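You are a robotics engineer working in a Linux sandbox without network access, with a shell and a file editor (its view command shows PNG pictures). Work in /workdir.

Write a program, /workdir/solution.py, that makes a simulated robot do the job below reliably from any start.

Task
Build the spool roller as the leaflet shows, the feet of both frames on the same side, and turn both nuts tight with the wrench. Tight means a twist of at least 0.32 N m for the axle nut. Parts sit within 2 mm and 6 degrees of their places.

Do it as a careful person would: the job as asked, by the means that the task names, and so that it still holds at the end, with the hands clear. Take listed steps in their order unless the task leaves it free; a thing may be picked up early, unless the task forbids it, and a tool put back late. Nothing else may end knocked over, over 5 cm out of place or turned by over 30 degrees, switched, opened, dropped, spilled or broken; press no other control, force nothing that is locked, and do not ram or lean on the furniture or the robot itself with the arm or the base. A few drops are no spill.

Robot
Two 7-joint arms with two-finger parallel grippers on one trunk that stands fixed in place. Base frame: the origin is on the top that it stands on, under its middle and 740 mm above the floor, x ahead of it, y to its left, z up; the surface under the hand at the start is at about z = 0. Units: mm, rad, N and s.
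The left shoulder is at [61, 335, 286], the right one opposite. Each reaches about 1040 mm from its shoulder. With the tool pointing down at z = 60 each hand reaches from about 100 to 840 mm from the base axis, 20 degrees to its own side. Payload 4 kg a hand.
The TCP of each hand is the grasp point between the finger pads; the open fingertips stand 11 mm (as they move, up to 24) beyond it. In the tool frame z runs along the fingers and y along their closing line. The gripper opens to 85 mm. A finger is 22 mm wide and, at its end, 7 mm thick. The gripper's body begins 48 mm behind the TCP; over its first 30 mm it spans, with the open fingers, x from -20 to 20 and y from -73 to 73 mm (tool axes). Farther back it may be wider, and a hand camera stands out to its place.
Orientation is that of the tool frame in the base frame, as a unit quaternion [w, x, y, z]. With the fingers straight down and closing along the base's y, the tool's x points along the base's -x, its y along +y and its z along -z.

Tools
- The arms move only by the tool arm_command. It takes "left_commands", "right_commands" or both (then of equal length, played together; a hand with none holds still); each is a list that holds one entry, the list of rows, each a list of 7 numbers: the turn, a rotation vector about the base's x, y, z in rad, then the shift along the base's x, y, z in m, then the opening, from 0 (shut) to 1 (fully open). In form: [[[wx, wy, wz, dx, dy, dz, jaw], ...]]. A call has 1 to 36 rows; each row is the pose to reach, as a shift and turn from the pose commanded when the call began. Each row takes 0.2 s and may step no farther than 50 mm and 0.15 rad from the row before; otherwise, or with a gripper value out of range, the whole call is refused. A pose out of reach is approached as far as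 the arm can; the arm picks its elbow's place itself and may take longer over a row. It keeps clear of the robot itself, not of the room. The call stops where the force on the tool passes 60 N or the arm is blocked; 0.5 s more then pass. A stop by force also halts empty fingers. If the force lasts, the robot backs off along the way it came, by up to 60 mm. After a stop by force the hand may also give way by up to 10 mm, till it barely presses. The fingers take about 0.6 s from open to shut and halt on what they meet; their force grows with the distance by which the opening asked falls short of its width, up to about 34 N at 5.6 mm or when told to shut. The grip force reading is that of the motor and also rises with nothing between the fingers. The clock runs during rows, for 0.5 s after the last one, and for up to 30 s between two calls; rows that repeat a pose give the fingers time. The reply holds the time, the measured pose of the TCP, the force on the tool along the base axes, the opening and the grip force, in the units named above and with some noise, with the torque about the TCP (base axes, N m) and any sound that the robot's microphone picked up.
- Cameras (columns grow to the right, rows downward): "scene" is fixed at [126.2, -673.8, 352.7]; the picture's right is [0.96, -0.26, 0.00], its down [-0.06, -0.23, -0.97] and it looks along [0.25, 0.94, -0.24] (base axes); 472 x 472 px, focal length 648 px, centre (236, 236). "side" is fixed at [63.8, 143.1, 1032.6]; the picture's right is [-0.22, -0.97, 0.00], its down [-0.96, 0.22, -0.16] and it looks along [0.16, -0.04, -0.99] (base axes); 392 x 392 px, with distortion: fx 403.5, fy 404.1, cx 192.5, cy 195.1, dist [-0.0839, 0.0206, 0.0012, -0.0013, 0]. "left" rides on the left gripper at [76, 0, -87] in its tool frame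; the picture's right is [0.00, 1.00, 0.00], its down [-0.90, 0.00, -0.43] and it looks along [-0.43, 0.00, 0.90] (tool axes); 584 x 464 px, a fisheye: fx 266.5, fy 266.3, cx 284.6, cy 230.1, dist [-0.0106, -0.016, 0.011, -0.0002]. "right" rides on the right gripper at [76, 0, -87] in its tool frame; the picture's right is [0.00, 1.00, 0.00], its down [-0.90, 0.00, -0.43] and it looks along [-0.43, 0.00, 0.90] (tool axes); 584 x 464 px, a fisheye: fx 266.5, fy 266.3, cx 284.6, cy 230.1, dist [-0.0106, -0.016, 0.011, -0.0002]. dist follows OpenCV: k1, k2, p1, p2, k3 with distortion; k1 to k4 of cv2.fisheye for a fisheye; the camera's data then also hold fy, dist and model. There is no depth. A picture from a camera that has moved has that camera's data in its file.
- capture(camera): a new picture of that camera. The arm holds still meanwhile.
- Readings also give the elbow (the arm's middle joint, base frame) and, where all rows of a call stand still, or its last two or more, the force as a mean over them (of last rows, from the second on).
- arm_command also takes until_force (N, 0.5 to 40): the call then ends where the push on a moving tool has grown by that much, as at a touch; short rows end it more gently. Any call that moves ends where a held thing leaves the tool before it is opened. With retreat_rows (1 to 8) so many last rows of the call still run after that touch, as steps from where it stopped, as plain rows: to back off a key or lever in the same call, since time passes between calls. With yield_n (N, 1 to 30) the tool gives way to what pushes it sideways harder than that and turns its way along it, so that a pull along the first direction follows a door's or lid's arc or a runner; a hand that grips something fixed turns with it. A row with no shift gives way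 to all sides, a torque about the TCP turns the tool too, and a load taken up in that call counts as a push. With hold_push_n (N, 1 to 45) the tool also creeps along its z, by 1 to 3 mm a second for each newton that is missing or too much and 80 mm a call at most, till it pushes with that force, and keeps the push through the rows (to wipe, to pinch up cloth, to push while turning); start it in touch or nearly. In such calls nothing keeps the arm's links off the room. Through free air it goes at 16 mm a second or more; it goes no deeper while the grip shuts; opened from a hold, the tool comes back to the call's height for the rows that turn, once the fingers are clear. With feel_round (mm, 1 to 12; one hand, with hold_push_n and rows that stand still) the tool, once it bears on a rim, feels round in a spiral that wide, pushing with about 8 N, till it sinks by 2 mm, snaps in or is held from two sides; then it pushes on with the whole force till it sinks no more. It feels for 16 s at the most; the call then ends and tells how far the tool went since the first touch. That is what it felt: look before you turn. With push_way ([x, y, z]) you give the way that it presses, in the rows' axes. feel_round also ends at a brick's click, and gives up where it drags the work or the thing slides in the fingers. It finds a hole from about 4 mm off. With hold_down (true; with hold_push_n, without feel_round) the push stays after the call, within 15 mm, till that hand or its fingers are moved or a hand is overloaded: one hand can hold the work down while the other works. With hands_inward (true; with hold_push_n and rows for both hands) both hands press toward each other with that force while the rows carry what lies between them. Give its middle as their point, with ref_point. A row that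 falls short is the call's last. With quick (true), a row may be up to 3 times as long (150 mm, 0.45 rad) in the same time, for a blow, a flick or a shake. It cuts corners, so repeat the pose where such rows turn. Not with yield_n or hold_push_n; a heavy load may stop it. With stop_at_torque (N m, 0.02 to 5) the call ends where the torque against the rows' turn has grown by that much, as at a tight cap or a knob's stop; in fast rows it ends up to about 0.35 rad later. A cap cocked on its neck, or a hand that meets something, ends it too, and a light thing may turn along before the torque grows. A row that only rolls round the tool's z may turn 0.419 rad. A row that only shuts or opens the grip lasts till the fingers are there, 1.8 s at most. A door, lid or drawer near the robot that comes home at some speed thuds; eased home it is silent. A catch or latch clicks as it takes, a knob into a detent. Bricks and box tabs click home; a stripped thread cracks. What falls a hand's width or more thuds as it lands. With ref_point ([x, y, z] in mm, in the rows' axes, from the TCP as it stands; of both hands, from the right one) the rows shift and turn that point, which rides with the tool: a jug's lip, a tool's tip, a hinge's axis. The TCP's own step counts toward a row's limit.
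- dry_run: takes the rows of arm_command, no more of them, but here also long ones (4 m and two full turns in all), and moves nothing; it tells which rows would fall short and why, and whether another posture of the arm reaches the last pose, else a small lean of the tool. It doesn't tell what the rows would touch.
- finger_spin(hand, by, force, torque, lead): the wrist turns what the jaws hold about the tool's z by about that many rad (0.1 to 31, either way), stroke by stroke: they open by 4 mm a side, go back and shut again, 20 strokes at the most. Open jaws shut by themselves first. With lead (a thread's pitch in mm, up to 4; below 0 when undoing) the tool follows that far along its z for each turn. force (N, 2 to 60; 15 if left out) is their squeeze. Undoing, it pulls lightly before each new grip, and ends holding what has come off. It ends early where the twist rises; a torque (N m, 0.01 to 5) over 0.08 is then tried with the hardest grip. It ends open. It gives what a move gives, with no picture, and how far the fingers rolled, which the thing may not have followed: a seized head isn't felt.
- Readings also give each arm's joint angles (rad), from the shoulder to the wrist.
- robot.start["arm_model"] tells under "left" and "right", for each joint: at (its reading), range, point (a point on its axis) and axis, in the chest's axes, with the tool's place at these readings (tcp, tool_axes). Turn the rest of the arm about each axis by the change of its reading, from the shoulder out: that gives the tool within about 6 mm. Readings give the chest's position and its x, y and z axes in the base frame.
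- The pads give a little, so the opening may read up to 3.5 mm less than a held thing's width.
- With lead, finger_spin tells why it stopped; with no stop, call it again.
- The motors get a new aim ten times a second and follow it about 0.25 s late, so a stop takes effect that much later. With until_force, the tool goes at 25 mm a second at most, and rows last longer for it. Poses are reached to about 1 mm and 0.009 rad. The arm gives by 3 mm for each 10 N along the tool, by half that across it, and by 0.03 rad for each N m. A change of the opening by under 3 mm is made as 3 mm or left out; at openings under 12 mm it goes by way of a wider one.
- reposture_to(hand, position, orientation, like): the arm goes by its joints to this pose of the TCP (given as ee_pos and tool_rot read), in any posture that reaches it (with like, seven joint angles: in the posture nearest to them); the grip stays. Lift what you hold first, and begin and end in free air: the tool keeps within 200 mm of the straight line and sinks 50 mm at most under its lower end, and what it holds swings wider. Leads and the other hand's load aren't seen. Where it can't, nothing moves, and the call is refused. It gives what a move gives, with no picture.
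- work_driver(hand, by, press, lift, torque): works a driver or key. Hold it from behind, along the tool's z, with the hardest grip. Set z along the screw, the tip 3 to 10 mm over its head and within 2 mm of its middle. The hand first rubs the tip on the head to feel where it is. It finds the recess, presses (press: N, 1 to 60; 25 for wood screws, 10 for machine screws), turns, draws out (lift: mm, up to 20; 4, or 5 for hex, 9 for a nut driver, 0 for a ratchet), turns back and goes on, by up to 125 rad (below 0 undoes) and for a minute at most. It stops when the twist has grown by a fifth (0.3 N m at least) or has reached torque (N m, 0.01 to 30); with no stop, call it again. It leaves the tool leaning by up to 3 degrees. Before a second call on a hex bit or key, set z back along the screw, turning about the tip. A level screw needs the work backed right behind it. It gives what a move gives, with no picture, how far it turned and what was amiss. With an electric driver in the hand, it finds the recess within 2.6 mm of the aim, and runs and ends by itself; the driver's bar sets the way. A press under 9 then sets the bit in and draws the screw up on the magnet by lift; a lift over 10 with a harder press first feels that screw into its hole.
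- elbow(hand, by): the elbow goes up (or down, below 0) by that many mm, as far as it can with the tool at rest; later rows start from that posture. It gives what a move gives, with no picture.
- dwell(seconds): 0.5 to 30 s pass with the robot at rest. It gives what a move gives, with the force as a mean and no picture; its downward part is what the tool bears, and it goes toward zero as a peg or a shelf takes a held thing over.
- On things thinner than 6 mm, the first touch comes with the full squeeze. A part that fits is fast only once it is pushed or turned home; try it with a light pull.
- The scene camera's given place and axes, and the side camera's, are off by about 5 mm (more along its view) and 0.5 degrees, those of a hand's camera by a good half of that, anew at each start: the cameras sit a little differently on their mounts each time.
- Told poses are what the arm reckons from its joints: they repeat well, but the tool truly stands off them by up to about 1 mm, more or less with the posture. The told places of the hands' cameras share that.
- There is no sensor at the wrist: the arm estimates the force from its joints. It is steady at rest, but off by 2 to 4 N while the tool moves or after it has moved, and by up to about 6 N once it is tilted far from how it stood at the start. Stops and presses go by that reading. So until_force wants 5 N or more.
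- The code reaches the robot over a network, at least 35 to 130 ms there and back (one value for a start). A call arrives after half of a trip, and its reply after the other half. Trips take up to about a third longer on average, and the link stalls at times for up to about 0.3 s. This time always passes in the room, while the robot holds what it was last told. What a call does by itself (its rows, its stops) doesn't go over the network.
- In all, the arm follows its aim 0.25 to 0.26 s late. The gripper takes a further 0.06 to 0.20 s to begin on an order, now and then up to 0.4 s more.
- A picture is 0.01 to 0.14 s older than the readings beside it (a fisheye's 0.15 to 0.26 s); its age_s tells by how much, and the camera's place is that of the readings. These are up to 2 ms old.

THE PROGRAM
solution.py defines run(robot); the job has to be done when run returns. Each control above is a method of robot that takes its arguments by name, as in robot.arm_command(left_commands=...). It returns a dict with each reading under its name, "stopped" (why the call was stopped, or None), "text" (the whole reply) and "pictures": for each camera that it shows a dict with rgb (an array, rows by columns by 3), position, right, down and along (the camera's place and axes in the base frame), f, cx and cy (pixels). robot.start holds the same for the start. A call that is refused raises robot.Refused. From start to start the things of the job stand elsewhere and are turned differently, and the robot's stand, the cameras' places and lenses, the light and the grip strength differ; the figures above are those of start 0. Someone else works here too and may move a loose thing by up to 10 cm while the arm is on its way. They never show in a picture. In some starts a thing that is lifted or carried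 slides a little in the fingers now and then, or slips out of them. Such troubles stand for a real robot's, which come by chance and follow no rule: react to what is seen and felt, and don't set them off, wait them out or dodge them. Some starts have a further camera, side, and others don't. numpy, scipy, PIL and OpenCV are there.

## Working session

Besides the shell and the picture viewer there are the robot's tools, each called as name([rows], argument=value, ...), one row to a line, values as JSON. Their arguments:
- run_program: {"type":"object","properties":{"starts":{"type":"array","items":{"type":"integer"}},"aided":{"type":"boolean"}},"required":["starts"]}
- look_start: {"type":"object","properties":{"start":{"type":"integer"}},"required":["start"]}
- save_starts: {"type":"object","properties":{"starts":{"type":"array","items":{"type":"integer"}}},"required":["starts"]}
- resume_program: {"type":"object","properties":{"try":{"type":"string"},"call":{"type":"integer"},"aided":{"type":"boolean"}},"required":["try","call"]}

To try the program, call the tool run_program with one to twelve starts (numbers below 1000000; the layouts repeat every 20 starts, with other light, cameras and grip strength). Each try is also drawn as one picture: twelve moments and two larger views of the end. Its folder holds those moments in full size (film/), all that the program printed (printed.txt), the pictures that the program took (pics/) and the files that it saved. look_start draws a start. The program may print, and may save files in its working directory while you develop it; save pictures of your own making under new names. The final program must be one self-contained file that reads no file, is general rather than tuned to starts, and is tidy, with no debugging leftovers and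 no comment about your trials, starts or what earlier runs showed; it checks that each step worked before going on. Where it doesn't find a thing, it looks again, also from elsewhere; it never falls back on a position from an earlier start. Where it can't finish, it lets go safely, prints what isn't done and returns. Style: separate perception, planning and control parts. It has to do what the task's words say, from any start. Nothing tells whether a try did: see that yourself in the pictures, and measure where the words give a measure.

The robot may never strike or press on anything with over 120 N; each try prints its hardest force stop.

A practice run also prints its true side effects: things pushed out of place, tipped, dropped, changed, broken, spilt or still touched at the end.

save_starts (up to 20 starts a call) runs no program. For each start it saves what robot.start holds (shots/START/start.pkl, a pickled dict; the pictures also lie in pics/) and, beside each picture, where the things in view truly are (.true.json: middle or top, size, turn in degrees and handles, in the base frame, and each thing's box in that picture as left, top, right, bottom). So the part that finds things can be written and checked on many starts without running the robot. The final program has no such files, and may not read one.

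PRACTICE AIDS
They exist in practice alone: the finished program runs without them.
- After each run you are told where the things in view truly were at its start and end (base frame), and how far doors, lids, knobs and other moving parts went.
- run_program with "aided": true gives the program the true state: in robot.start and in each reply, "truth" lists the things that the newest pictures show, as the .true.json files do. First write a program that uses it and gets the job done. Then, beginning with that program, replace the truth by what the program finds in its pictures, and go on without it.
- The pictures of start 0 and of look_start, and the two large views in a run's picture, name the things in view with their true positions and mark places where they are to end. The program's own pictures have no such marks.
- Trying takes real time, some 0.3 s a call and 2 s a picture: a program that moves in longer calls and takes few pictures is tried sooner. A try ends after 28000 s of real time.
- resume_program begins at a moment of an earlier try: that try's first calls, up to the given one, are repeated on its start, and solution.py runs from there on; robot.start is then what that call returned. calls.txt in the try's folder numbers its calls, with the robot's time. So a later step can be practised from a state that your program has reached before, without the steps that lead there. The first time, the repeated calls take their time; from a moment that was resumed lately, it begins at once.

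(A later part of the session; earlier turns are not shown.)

```bash
cd /workdir && ls && wc -l src/*.py && cat src/e_job.py
```

```text
__pycache__
build.sh
dev
pics
runs
shots
solution.py
src
src_v1
src_v2
src_v3
src_v3b
src_v4
start0
summ.py
   283 src/a_geometry.py
   564 src/b_perception.py
   494 src/c_planning.py
   142 src/d_control.py
   592 src/e_job.py
  2075 total
# ======================================================================================
# The job
# ======================================================================================

TRIES = 7
SEATED = 2.5            # a part counts as on its seat when it is seen no higher than this
FELT_SEATED = 1.6       # or when it is felt no higher than this
PUSH_OPENINGS = {SPACER: 10.0, BEARING: 11.0, ROLLER: 23.0, SIDE_FRAME: 0.0, NUT: 11.0}
PUSH_FORCE = 38.0
PUSH_TILT = 34 * DEG    # leaning so, the fingertips reach down an axle that is longer than they are
JAW_LIFT = 1.5          # the spanner's jaw goes so far above the nut's middle, to be clear of the frame
TIGHT = 0.6             # N m; well over what the task asks, as the twist is felt only roughly
OVERVIEWS = [(400, -170, 340), (400, -20, 340), (400, 130, 340)]
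STATIONS = [(x, -25, 312) for x in (-250, -90, 80, 220)]        # places for the camera, in the board's axes
FAR_STATIONS = [(-380, -60, 330), (-200, -170, 330), (60, -170, 330), (330, -110, 330), (330, 90, 330),
                (60, 110, 330), (-200, 110, 330)]
PROBES = np.vstack([np.zeros((1, 3)), circle(1.3, 6)[[0, 3, 1, 4, 2, 5]], circle(2.6, 10)])


class Job:
    def __init__(self, robot):
        self.scene = Scene()
        self.arms = [Arm(robot, side) for side in ("right", "left")]
        self.planner = Planner(self.scene, self.arms)
        self.grasp = None       # by which the working arm holds its part
        self.tight = []         # the nuts that the spanner has been turned on far enough

    # ---------------------------------------------------------------- getting about

    def travel(self, goal, opening=None):
        arm = self.arm
        route = self.planner.route(arm, goal, arm.width if opening is None else opening)
        if opening is not None:
            if arm.place[2] < TRAVEL_FLOOR + 15:        # the fingers keep their opening till they are clear
                top = max(k for k, pose in enumerate(route) if k == 0 or apart(pose.place, arm.place) < 0.5)
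                arm.move(route[:top + 1])
                route = route[top:]
            arm.opening = opening
        try:
            arm.move(route)
        except Trouble:
            self.planner.shunned.append(goal)
            raise

    def rest(self, arm):
        goal = arm.limb.rest()
        if self.scene.frame:
            arm.move(self.planner.route(arm, goal, arm.width))
        else:
            lifted = arm.pose.at(max(arm.place[2], OVERVIEWS[0][2]))
            arm.move(line(arm.pose, lifted) + arm.limb.swing(lifted, arm.roll, goal))
        arm.resting = True

    def use(self, arm):
        for other in self.arms:
            if other is not arm and not other.resting:
                self.rest(other)
        self.arm, arm.resting = arm, False
        if self.scene.frame and not arm.calibrated:
            self.calibrate([])

    def look_from(self, eye, arms, yaw=None):
        arm, pose = self.planner.lookout(arms, eye, yaw)
        self.use(arm)
        self.travel(pose, None if arm.held else FULLY_OPEN)
        return arm.look()

    def station(self, place):
        return at_height(self.scene.board.to_world(place), place[2])

    # ---------------------------------------------------------------- finding things

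    def survey(self):
        """Finds the board, the leaflet and the parts."""
        arm, scene, views = self.arm, self.scene, []
        self.use(arm)
        arm.opening = FULLY_OPEN
        arm.go(arm.pose.at(max(arm.place[2], OVERVIEWS[0][2])), ROW_SHIFT)
        for roll, higher in ((320 * DEG, 0), (250 * DEG, 90), (160 * DEG, 90)):
            for place in sorted(np.array(OVERVIEWS) + higher * UP, key=lambda place: apart(place, arm.place)):
                arm.move(arm.limb.swing(arm.pose, arm.roll, Pose(place, heading(place - arm.limb.shoulder) + roll)))
                views.append(arm.look())
            if scene.find_frame(views):
                break
        else:
            raise Trouble("the axle frame was not found")
        scene.leaflet = find_leaflet(views, scene.board)
        for kind in (ROLLER, SIDE_FRAME):
            scene.find_parts(kind, views)
        stations = self.calibrate(views)
        scene.leaflet = find_leaflet(views[-3:] + stations, scene.board) or scene.leaflet
        scene.loose = []
        for kind in (ROLLER, SIDE_FRAME, BEARING, SPANNER, NUT, SPACER):
            scene.find_parts(kind, stations)

    def calibrate(self, views):
        """Looks along the board and at the frame from all sides to learn how the camera sits; gives the former views."""
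        arm, scene = self.arm, self.scene
        arm.calibrated = True
        eyes = [self.station(place) for place in STATIONS]
        eyes = eyes if apart(eyes[0], arm.place) < apart(eyes[-1], arm.place) else eyes[::-1]
        stations = [self.look_from(eye, [arm], scene.board.yaw + np.pi / 2) for eye in eyes]
        views = views + stations
        rolls = [(5.6, 165, 0), (4.2, 200, 40), (2.7, 165, 0), (1.3, 200, 30)]
        for roll, z, aside in rolls if arm.roll > np.pi else rolls[::-1]:
            yaw = heading(scene.frame.place - arm.limb.shoulder) + roll
            self.travel(Pose(at_height(scene.frame.place + aside * way(yaw), z), yaw))
            views.append(arm.look())
        frame, board = calibrate(arm.mount, views, [scene.frame, scene.board], scene.bodies()[2:])
        scene.move_frame(frame)
        scene.board = board
        return stations

    def look_for(self, kind, count, stations, near, facing=np.pi / 2):
        """Looks from these stations, the nearest first, till so many loose parts of a kind are known."""
        scene = self.scene
        for eye in sorted(map(self.station, stations), key=lambda eye: apart(eye, near)):
            if len(scene.parts(kind)) < count:
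                view = self.look_from(eye, self.arms, scene.board.yaw + facing)
                scene.follow_rollers(view)
                scene.find_parts(kind, [view])

    def find_part(self, kind, near):
        """The loose part of a kind that is nearest to a place; where none is known, the hands look about for one."""
        scene = self.scene
        self.look_for(kind, 1, STATIONS, near)
        self.look_for(kind, 1, FAR_STATIONS, near)
        if not scene.parts(kind):
            scene.emptied = []
            self.look_for(kind, 1, STATIONS + FAR_STATIONS, near, -np.pi / 2)
        if not scene.parts(kind):
            raise Trouble(f"no {kind.name} was found")
        return min(scene.parts(kind), key=lambda part: apart(part.place, near))

    def find_frame_again(self):
        for higher in (0, 80):
            if self.scene.find_frame([self.look_from(self.station((x, -25, 330 + higher)), [self.arm]) for x in (-70, 70)]):
                return
        raise Trouble("the axle frame is not to be seen")

    def inspect(self, seat):
        """How far above its seat a part sits on the axle, or None if there is none."""
        scene, arm = self.scene, self.arm
        if seat.kind is NUT:
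            return self.feel_nut(seat)
        for aside in (None, 70 * DEG, 70 * DEG):
            place = seat.carried_by(scene.frame).place
            if aside is None and apart(arm.place, place) < 15 and apart(arm.pose.to_world(CAMERA_PLACE), place) > 60:
                view = arm.look()
            else:
                yaw = arm.pose.yaw + (aside or 0)
                view = self.look_from(at_height(place - 95 * way(yaw), 252), [arm], yaw)
            height = scene.height_over(seat, view) if scene.refit_frame(view, [seat.carried_by(scene.frame)]) else None
            if height is not None:
                return height
        return None

    def feel_nut(self, seat):
        """The same for a nut, which does not show well on the frame: the fingertips touch it, astride the axle."""
        arm, goal = self.planner.spinning(seat.carried_by(self.scene.frame).place + NUT.height / 2 * UP)
        self.reach_over(arm, goal, PUSH_OPENINGS[NUT])
        arm.touch(goal.shifted(-5 * UP), 6, 18)
        height = arm.place[2] - goal.place[2]
        self.leave_push()
        return height if height > -3 else None

    # ---------------------------------------------------------------- taking and laying down

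    def take(self, kind, near, seat=None):
        """Takes the part of a kind that is nearest to a place, after a fresh look at it from above."""
        scene, planner = self.scene, self.planner
        for _ in range(6):
            part = self.find_part(kind, near)
            near, grasp = part.place, planner.grasp(part, seat and seat.carried_by(scene.frame))
            self.use(grasp.arm)
            self.travel(planner.over(grasp), opening_for(grasp.width))
            view = self.arm.look()
            scene.follow_rollers(view)
            part = scene.look_again(part, view)
            if part is None:
                planner.shunned.append(grasp.pose)
                continue
            near, grasp = part.place, planner.grasp(part, seat and seat.carried_by(scene.frame))
            pose = self.arm.pose
            if grasp.arm is self.arm and apart(grasp.pose.place, pose.place) < 12 \
                    and np.hypot(wrap(grasp.pose.yaw - pose.yaw), grasp.pose.tilt - pose.tilt) < 20 * DEG:
                return self.pick(part, grasp)
        raise Trouble(f"the {kind.name} could not be taken")

    def fetch(self, kind, seat):
        """Takes a part so that it can go on its seat; one that lies badly is first put in a better place."""
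        near = seat.carried_by(self.scene.frame).place      # a part that fell close by must go before it is built over
        self.look_for(kind, self.scene.due(kind), STATIONS, near)
        for _ in range(5):
            self.take(kind, near, seat)
            if self.grasp.direct:
                return
            self.lay_down()
            near = self.arm.place
        raise Trouble(f"the {kind.name} could not be stood up")

    def make_room(self, place):
        """Moves a roller away that crowds this place; else forgets the part there, so that it is looked for anew."""
        scene = self.scene
        if any(1 < apart(roller.place, place) < 130 for roller in scene.parts(ROLLER)):
            self.take(ROLLER, place)
            self.lay_down()
        else:
            scene.loose = [part for part in scene.loose if apart(part.place, place) > 1]

    def pick(self, part, grasp):
        arm = self.arm
        arm.opening = opening_for(grasp.width)
        arm.go(grasp.pose.at(arm.place[2]))
        arm.touch(grasp.pose, 10, 3)
        if arm.place[2] < grasp.pose.place[2] + 3:
            arm.grip(0)
            if -3.5 < arm.width - grasp.width < 2.5 or (arm.width > 5 and not part.upright):
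                gripped = squared_up(part, arm.pose.yaw, arm.width) if part.kind is SPACER and not part.upright else part
                arm.held = gripped.within(arm.pose)
                arm.held.place[1] = grasp.held.place[1]
                self.grasp = replace(grasp, held=arm.held, width=grasp.width if part.upright else arm.width)
                self.scene.take(part)
                arm.rise(16, 8)
                return
            arm.release()
        self.planner.shunned.append(grasp.pose)
        self.scene.loose.remove(part)
        raise Trouble(f"the fingers missed the {part.kind.name}")

    def lay_down(self):
        pose, part = self.planner.laying_down(self.grasp)
        self.put(pose, part)

    def put(self, pose, part):
        """Lowers the held part till it touches, near this pose, and lets it go."""
        arm = self.arm
        self.travel(pose.at(pose.place[2] + LOOK_FLOOR - BOARD_TOP))
        arm.touch(pose.shifted(-2 * UP), 6)
        if arm.place[2] > pose.place[2] + 12:
            self.planner.shunned.append(pose)
            raise Trouble(f"something is in the way of the {part.kind.name}")
        arm.release()
        self.scene.loose.append(part)
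        arm.rise(45, 12)

    # ---------------------------------------------------------------- mounting

    def hover(self, seat):
        """Holds the part over the axles, looks at both, and gives the pose that has it on its seat."""
        arm, scene = self.arm, self.scene
        for _ in range(2):
            goal = self.planner.seating(self.grasp, seat.carried_by(scene.frame))
            self.travel(self.sunk(goal, AXLE_TIP - TRAVEL_FLOOR))
            view = arm.look()
            if scene.refit_frame(view, [arm.held.carried_by(view.hand[0])]):
                arm.held = scene.in_hand(arm.held, view)
                target = seat.carried_by(scene.frame)
                turn_by = wrap(target.yaw - arm.held.carried_by(goal).yaw) * (seat.kind is SIDE_FRAME)
                return Pose.putting(arm.held.place, target.place, goal.yaw + turn_by, goal.tilt)
            self.find_frame_again()
        raise Trouble("the axle frame is not where it was")

    def depth(self, pose):
        """How far below the axles' tips the held part reaches at this pose."""
        return AXLE_TIP - pose.to_world(self.arm.held.place)[2] + self.arm.held.kind.height / 2

    def sunk(self, pose, depth):
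        return pose.shifted((self.depth(pose) - depth) * UP)

    def feel_for(self, goal, below):
        """Lowers the held part to a pose, trying round about till it gets so far below; gives that pose, or None."""
        arm = self.arm
        for probe in PROBES:
            trial = goal.shifted(turn_z(goal.yaw) @ probe)
            arm.go(trial.shifted(6 * UP))
            arm.go(trial.shifted(3 * UP))       # the felt force jumps as the arm turns from rising to sinking
            arm.touch(trial.shifted(-(below + 4) * UP), 7, 7)
            if arm.place[2] < goal.place[2] - below:
                return trial
            arm.rise(3)
        return None

    def feel_tip(self, on_tip):
        """Touches the axle's tip with the held part's rim; gives the pose at the height that this proves."""
        arm, aside = self.arm, on_tip.shifted(4.5 * on_tip.axes[:, 1])
        arm.go(aside.shifted(4 * UP))
        if not arm.touch(aside.shifted(-6 * UP), 7, 10):
            raise Trouble(f"the {arm.held.kind.name} did not meet the axle")
        on_tip = on_tip.at(arm.place[2])
        arm.rise(3)
        return on_tip

    def thread_on(self, seat):
        """Puts the held part on its axle and lets it go there."""
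        arm, kind = self.arm, seat.kind
        goal = self.hover(seat)
        on_tip = self.sunk(goal, 0)
        start = self.feel_for(self.feel_tip(on_tip), 0.8) if kind in (BEARING, NUT) else self.feel_for(on_tip, 7)
        if kind is BEARING:         # it grips the axle, maybe unfelt: the fingers only start it, and never draw it back
            if start is None:
                arm.go(on_tip.at(arm.place[2]))
            arm.press(arm.aimed if start else on_tip, 20)
        elif start is None:
            raise Trouble(f"the {kind.name} does not go on the axle")
        elif kind is NUT:           # one long stroke starts it on the thread
            arm.nudge(-1.3 * UP)
            arm.spin(arm.roll - UNWOUND)
        else:
            goal = start.at(goal.place[2])
            arm.touch(goal.at(max(goal.place[2] - 4, LOWEST_OVER_AXLE)), 8, 10)
            if kind is ROLLER and arm.place[2] > goal.place[2] + 3.5:
                arm.rise(3)
                if self.feel_for(goal.shifted(6 * UP), 2.5) is None:
                    raise Trouble("the roller does not go on its bearing")
        arm.release()
        self.clear_axle()

    def clear_axle(self):
        arm = self.arm
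        arm.rise(max(TRAVEL_FLOOR - arm.pose.lowest(hand_points(0, round(arm.width))[0]), 0), 25)

    def reach_over(self, arm, goal, opening):
        """Brings the fingertips over an axle, straight above a pose."""
        self.use(arm)
        self.travel(goal.shifted((TRAVEL_FLOOR - goal.lowest(hand_points(0, round(opening))[0])) * UP), opening)

    def run_down(self, seat, height):
        """Spins a nut down from so high till it is snug."""
        part = seat.carried_by(self.scene.frame)
        for _ in range(5):
            arm, goal = self.planner.spinning(part.place + (height - 1.2) * UP)
            self.reach_over(arm, goal, opening_for(NUT.width))
            arm.touch(goal, 10, 0)
            snug = arm.spin_down(2 * np.pi * max(height, 0) / THREAD_PITCH + 4)
            self.leave_push()
            height = self.feel_nut(seat)
            if height is None:
                raise Trouble("the nut is not on its thread")
            if snug and height < FELT_SEATED + 0.5:
                return
        raise Trouble("the nut does not go down to the frame")

    def push(self, goal, force, height):
        """Pushes a part from so high down to a hard stop at this pose; tells how far above that it stayed."""
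        height = self.arm.press(goal, force, height)
        if height > 1 and force == PUSH_FORCE:      # a tight fit: go on from a load that is already there
            self.arm.nudge(-6 * UP)
            height = self.arm.press(goal, force, height)
        return height

    def push_home(self, seat, height):
        """Pushes a part down with the fingertips astride the axle; tells how far above its seat it was felt to stay."""
        part = seat.carried_by(self.scene.frame)
        opening, top = PUSH_OPENINGS[seat.kind], part.place + part.kind.height / 2 * UP
        force = PUSH_FORCE if seat.kind is BEARING else 15
        short = max(LOWEST_OVER_AXLE - finger_reach(opening) - top[2], 0)       # by which an upright hand falls short
        if not short or height > short + 25:
            arm, goal = self.planner.pushing(top + short * UP, opening, 0)
            tip = goal.shifted((AXLE_TIP - top[2] - short) * UP)
            proud = top[2] + height - AXLE_TIP
            self.reach_over(arm, goal, 0 if proud > -3 else opening)
            if proud > -3:      # shut fingers bring it level with the tip
                self.push(tip, force, proud)
                arm.go(tip.shifted(4 * UP))
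                arm.grip(opening)
                height -= proud
            arm.go(tip.shifted(2.5 * UP))
            height = short + (arm.press(goal, force, height - short, False) if short else self.push(goal, force, height))
            self.leave_push()
        if short and height <= short + 25:
            arm, goal = self.planner.pushing(top, opening, PUSH_TILT)
            self.reach_over(arm, goal, opening + 12)
            arm.go(goal.shifted((height + 14) * UP))
            arm.grip(opening)
            height = self.push(goal, force, height)
            self.leave_push()
        return height

    def leave_push(self):
        """The fingers open first: under load they may have folded in on the axle."""
        self.arm.grip(min(self.arm.width + 12, FULLY_OPEN))
        self.clear_axle()

    def centre_roller(self, seat):
        """Pinches the top of a roller from two sides, which sets it straight round its axle."""
        top = at_height(seat.carried_by(self.scene.frame).place, 86)
        for yaw in self.scene.frame.yaw + np.array([45, 135]) * DEG:
            arm, goal = self.planner.pinching(top, ROLLER.width, yaw)
            self.reach_over(arm, goal, ROLLER.width + 16)
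            arm.touch(goal, 10, 0)
            arm.grip(0)
            arm.release()
            self.clear_axle()

    def send_home(self, seat, height):
        """Gets a part that is on the axle, so high over its seat, down onto it."""
        if seat.kind is NUT:
            self.run_down(seat, height)
        elif seat.kind in (BEARING, ROLLER) or height > SEATED:
            height = self.push_home(seat, height)
            if FELT_SEATED < height < 9 and seat.kind in (BEARING, ROLLER) and seat.place[2] > 40:
                self.centre_roller(seat)
                height = self.push_home(seat, height)
            if not -2.5 < height < FELT_SEATED:
                raise Trouble(f"the {seat.kind.name} is not down on its seat")

    def mount(self, seat):
        """Gets one part onto its seat, whatever comes between."""
        height = None
        for _ in range(TRIES):
            if height is None:
                if not self.attempt(self.fetch, seat.kind, seat):
                    continue
                started = self.attempt(self.thread_on, seat)
                height = self.inspect(seat)
                if height is None and started and seat.kind is BEARING:     # it may sit askew on the tip
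                    self.attempt(self.push_home, seat, AXLE_TIP + BEARING.height - seat.carried_by(self.scene.frame).place[2])
                    height = self.inspect(seat)
            if height is not None:
                if self.attempt(self.send_home, seat, height):
                    self.scene.mounted.append(seat)
                    return
                height = self.inspect(seat)
        raise Trouble(f"a {seat.kind.name} could not be mounted")

    def attempt(self, step, *arguments):
        """Tells whether a step worked; if not, the hand is free again."""
        try:
            step(*arguments)
            return True
        except Trouble as trouble:
            self.recover(trouble)
            return False

    def recover(self, trouble):
        print(f"Trying again: {trouble}.")
        for _ in range(3):
            try:
                self.free_hand()
                if isinstance(trouble, NoRoom) and trouble.place is not None:
                    self.make_room(trouble.place)
                return
            except Trouble as further:
                print(f"Trying again: {further}.")
        raise trouble

    def free_hand(self):
        if self.arm.held:
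            self.lay_down()
        else:
            self.arm.release()
            self.clear_axle()

    # ---------------------------------------------------------------- tightening

    @staticmethod
    def jaw_seat(nut):
        """The spanner with its jaw on a nut."""
        return replace(nut, kind=SPANNER, place=nut.place + JAW_LIFT * UP)

    def jaw_pose(self, nut, back, aside=0.0):
        """The pose that has the jaw so far short of a nut, and open along the nut's x."""
        held, tilt = self.arm.held, self.grasp.pose.tilt
        yaw = nut.yaw - held.carried_by(Pose(nut.place, 0, tilt)).yaw
        return Pose.putting(held.place, nut.to_world([-back, aside, JAW_LIFT]), yaw, tilt)

    def look_at_jaw(self):
        """A view, and the spanner as it shows there."""
        view = self.arm.look()
        self.arm.held = self.scene.in_hand(self.arm.held, view)
        return view, self.arm.held.carried_by(view.hand[0])

    def line_up(self, seat):
        """Holds the jaw over the way onto a nut, square to its flats; gives the side frame and, in its axes, the nut."""
        scene = self.scene
        for _ in range(6):
            on = self.planner.seating(self.grasp, self.jaw_seat(seat).carried_by(scene.frame))
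            approach = self.grasp.held.carried_by(on).yaw
            self.travel(self.sunk(on.shifted(-JAW_CLEAR * way(approach)), AXLE_TIP - TRAVEL_FLOOR - SAG[SPANNER]))
            view, jaw = self.look_at_jaw()
            if np.linalg.norm(self.arm.held.place - self.grasp.held.place) > 4.5:
                raise Trouble("the spanner has moved in the fingers")
            if not scene.refit_frame(view, [jaw]):
                self.find_frame_again()
                continue
            nut, top = nut_on_frame(seat.carried_by(scene.frame), view, [jaw]), scene.follow_top(view, [jaw])
            if nut is None or top.score < 0.45:
                self.planner.shunned.append(on)
                continue
            askew = wrap(nut.yaw - approach, FLAT)
            seat.axes = turn_z(nut.yaw - scene.frame.yaw)
            if abs(askew) < 5 * DEG:
                return top, replace(nut, axes=turn_z(approach + askew)).within(top)
        raise Trouble("the nut's flats could not be made out")

    def follow_nut(self, top, nut, back):
        """The side frame as it is seen now, and whether the nut on it is so far out in front of the jaw."""
        view, jaw = self.look_at_jaw()
        top = self.scene.follow_top(view, [jaw], top)
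        miss = jaw.to_local(nut.carried_by(top).place) - [back, 0, -JAW_LIFT]
        return top, top.score > 0.4 and np.all(abs(miss) < [2.2, 2.2, 3.2])

    def slide_on(self, top, nut, aside):
        """Slides the jaw onto a nut, watching that the work is not pushed away instead; tells whether it went on."""
        arm = self.arm
        arm.go(self.jaw_pose(nut.carried_by(top), JAW_CLEAR), 6)
        top, _ = self.follow_nut(top, nut, JAW_CLEAR)
        stations = {back: self.jaw_pose(nut.carried_by(top), back, aside) for back in (17, 11, 6, 0.8)}
        arm.go(stations.pop(17))
        for back, pose in stations.items():
            arm.follow(line(arm.aimed, pose, 1.4), until_force=10)
            if not self.follow_nut(top, nut, back)[1]:
                self.planner.shunned.append(pose)
                return False
        return True

    def stroke(self, top, nut):
        """Pulls the spanner till the nut is tight or the stroke ends, and eases off; tells whether it is tight."""
        arm, start, pivot, step = self.arm, self.arm.aimed, nut.carried_by(top).place, 0.025
        room, _ = self.planner.pull(self.grasp, start, pivot, self.planner.relief(axle=pivot))
        free = np.mean([arm.twist_at(start) for _ in range(3)])
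        twists, seen, tight = [0.0, 0.0], top, False
        for count, angle in enumerate(np.arange(step, max(room, 0.3 * STROKE), step)):
            twists.append(arm.twist_at(start.turned(-angle, pivot)) - free)
            tight = np.mean(twists[-3:]) > TIGHT or twists[-1] > 1.25 * TIGHT
            if tight or count % 4 == 3:
                seen, on_nut = self.follow_nut(seen, nut, 0.8)
                dragged = wrap(top.yaw - seen.yaw) > 3.5 * DEG      # the board takes no more twist than this
                if tight or dragged or not on_nut:
                    tight = (tight and on_nut) or (dragged and np.mean(twists[-3:]) > 0.75 * TIGHT)
                    break
        arm.twist_at(start.turned(0.045 + 0.05 * twists[-1] - angle, pivot))
        return tight

    def tighten(self, seat):
        """Turns a nut with the spanner's jaw, stroke by stroke, till it is tight."""
        arm = self.arm
        for aside in (0, 0.5, -0.5) * 4:
            top, nut = self.line_up(seat)
            tight = self.slide_on(top, nut, aside) and self.stroke(top, nut)
            self.tight += [seat] * bool(tight)
            arm.move(line(arm.aimed, arm.aimed.shifted(-JAW_CLEAR * way(arm.held.carried_by(arm.pose).yaw)), 3))
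            if tight:
                return
        raise Trouble("the nut did not get tight")

    def tighten_both(self):
        """Tightens the nuts that are not tight yet, and sees to it that the spanner is put away."""
        nuts = [part for part in self.scene.mounted if part.kind is NUT and part not in self.tight]
        if nuts:
            self.fetch(SPANNER, self.jaw_seat(nuts[0]))
        elif not self.scene.parts(SPANNER):
            self.take(SPANNER, self.arm.place)
        for nut in nuts:
            self.tighten(nut)
        if self.arm.held:
            self.lay_down()

    # ---------------------------------------------------------------- all of it

    def build(self):
        self.survey()
        for kind, z, places in STEPS:
            for x in places:
                self.mount(self.scene.seat(kind, z, x))
        if not any(self.attempt(self.tighten_both) for _ in range(TRIES)):
            raise Trouble("the work with the spanner could not be finished")

    def withdraw(self):
        """Lets go of what the hand still holds and takes the arms out of the way."""
        for _ in range(3):
            try:
                if self.arm.held:
                    self.lay_down()
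                for arm in self.arms:
                    if not arm.resting:
                        self.rest(arm)
                return
            except (Trouble, self.arm.robot.Refused) as trouble:
                print(f"While withdrawing: {trouble}.")


def run(robot):
    job = Job(robot)
    try:
        job.build()
        print("The spool roller is built and both nuts are tight.")
    except (Trouble, robot.Refused) as trouble:
        print(f"Not done: {trouble}.")
    job.withdraw()
```

```bash
cd /workdir && cat src/d_control.py
```

```text
# ======================================================================================
# Control
# ======================================================================================

FULLY_OPEN = 85.0
ROLL_ROW = 0.4      # a row that only rolls the tool may turn it this far
GIVE = 0.75         # the most that the arm yields to a push from below, for each N
DRAG_GIVE = 12.0    # how far it yields while it pushes a bearing along an axle
WIND_UP = 0.03      # how far it yields to a twist, for each N m
SPIN_SQUEEZE = 10.0
SPIN_TWIST = 0.06   # the fingers only run a nut down; it is for the spanner to tighten it
DRIFT = 0.33        # as it yields, the tool moves away from the shoulder by this share of that


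class Arm:
    """One arm with its gripper and its camera."""

    def __init__(self, robot, side):
        self.robot, self.side = robot, side
        self.limb = Limb(robot.start["arm_model"][side], robot.start["chest position"])
        self.read(robot.start)
        self.mount = Mount(robot.start["pictures"][side], self.place, self.axes)
        self.aim, self.aim_axes = self.place, self.axes     # as last commanded: rows count from there
        self.opening = min(self.width, FULLY_OPEN)          # as last asked
        self.held = None                                    # the part between the fingers, in the tool frame
        self.resting = self.calibrated = False

    def read(self, reply):
        def reading(name):
            return np.array(reply[f"{self.side}_{name}"], float)
        self.place, self.width = reading("ee_pos"), float(reading("gripper_width"))
        self.axes = Rotation.from_quat(np.roll(reading("tool_rot"), -1)).as_matrix()
        self.force, self.torque = reading("wrist_force"), reading("wrist_torque")
        self.roll = np.pi + reading("joint angles")[6] * (1 if self.side == "right" else -1)
        self.stopped = reply.get("stopped")

    @property
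    def pose(self):
        return Pose.of(self.place, self.axes)

    @property
    def aimed(self):
        return Pose.of(self.aim, self.aim_axes)

    def correct_aim(self, share=1.0):
        """Moves the reckoned aim by this share toward the measured pose."""
        self.aim = self.aim + share * (self.place - self.aim)
        self.aim_axes = turn(share * turn_vector(self.axes @ self.aim_axes.T)) @ self.aim_axes

    def play(self, rows, **options):
        """Plays rows of a turn and a shift, both counted from the aim."""
        listed = [[*map(float, spin), *(float(d) / 1000 for d in shift), self.opening / FULLY_OPEN] for spin, shift in rows]
        self.read(self.robot.arm_command(**{f"{self.side}_commands": [listed]}, **options))
        self.aim, self.aim_axes = self.aim + rows[-1][1], turn(rows[-1][0]) @ self.aim_axes
        if self.stopped:
            self.correct_aim()
        if self.held and self.width < 4:
            name, self.held = self.held.kind.name, None
            raise Trouble(f"the {name} slipped out of the fingers")

    def follow(self, poses, **options):
        """Moves through poses, one for each row; tells whether it was stopped on the way."""
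        while poses:
            rows = [np.array([turn_vector(pose.axes @ self.aim_axes.T), pose.place - self.aim]) for pose in poses[:33]]
            rows = list(itertools.takewhile(lambda row: np.linalg.norm(row[0]) < 2.9, rows))
            lead_in = int(np.max(np.linalg.norm(rows[0], axis=1) / [0.145, 48])) + 1
            self.play([rows[0] * k / lead_in for k in range(1, lead_in)] + rows, **options)
            if self.stopped:
                return True
            if not options and np.linalg.norm(self.place - self.aim) > 15:
                self.correct_aim()
                raise Trouble(f"the {self.side} arm fell short of its pose")
            poses = poses[len(rows):]
        return False

    def move(self, poses):
        """Moves through poses in free air."""
        if self.follow(poses + poses[-1:]):
            raise Trouble(f"the {self.side} arm met something on its way")
        self.correct_aim(0.3 if np.linalg.norm(self.place - self.aim) < 1.5 else 1.0)

    def go(self, goal, step=12.0):
        for _ in range(2):
            self.move(line(self.pose, goal, step))
            if np.linalg.norm(self.place - goal.place) < 1.5:
                return

    def rise(self, by, step=20.0):
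        self.go(self.aimed.at(self.place[2] + by), step)

    def touch(self, goal, force, gentle=6.0):
        """Goes down toward a pose, slowly over its last stretch, till it meets that force; tells whether it did."""
        start = self.aimed
        slow = goal.shifted(np.clip(start.place[2] - goal.place[2], 0, gentle) * UP)
        fast = line(start, slow, 5) if start.place[2] > slow.place[2] + 0.5 else []
        return self.follow(fast + line(fast[-1] if fast else start, goal, 1.6), until_force=force)

    def press(self, goal, force, touch=0.0, stop=True):
        """Pushes something from so far above a pose straight down; tells how far above that pose it got.

        With a hard stop there, the rows lead on beyond it till the force is reached."""
        heights = np.r_[np.arange(150, 0, -5), np.arange(0, -(GIVE * force + 3) * stop - 1, -2.5)]
        heights = heights[heights < self.aim[2] - goal.place[2] - 1]
        gives = np.clip(touch - heights, 0, DRAG_GIVE) + np.maximum(-heights - DRAG_GIVE, 0)
        inward = DRIFT * unit(at_height(self.limb.shoulder - goal.place, 0))
        if not self.follow([goal.shifted(z * UP + give * inward) for z, give in zip(heights, gives)], until_force=force):
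            self.follow([goal.at(self.place[2])] * 2, until_force=force)
        return self.place[2] - goal.place[2]

    def nudge(self, shift):
        self.play([(np.zeros(3), shift)])

    def grip(self, opening):
        self.opening = float(opening)
        self.nudge(np.zeros(3))

    def release(self):
        self.held = None
        self.grip(opening_for(self.width))

    def spin(self, angle):
        """Rolls the upright tool, clockwise as seen from above."""
        count = int(abs(angle) / ROLL_ROW) + 1
        self.play([(-UP * angle * k / count, np.zeros(3)) for k in [*range(1, count + 1), count]])

    def spin_down(self, angle):
        """Turns a nut down its thread stroke by stroke; tells whether it got snug on the way."""
        self.read(self.robot.finger_spin(hand=self.side, by=float(min(angle, 31)), force=SPIN_SQUEEZE,
                                         torque=SPIN_TWIST, lead=THREAD_PITCH))
        self.correct_aim()
        self.opening = min(self.width, FULLY_OPEN)
        return any(words in (self.stopped or "") for words in ("twist", "too hard"))

    def twist_at(self, pose):
        """Goes to a pose close by; gives the twist against turning clockwise, in N m, by the torque and by the lag."""
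        self.follow([pose] * 2)
        return (self.torque[2] + wrap(self.pose.yaw - self.aimed.yaw) / WIND_UP) / 2

    def look(self):
        self.read(self.robot.dwell(seconds=0.5))
        picture = self.robot.capture(camera=self.side)["pictures"][self.side]
        return View(picture, self.place, self.width, self.mount)
```

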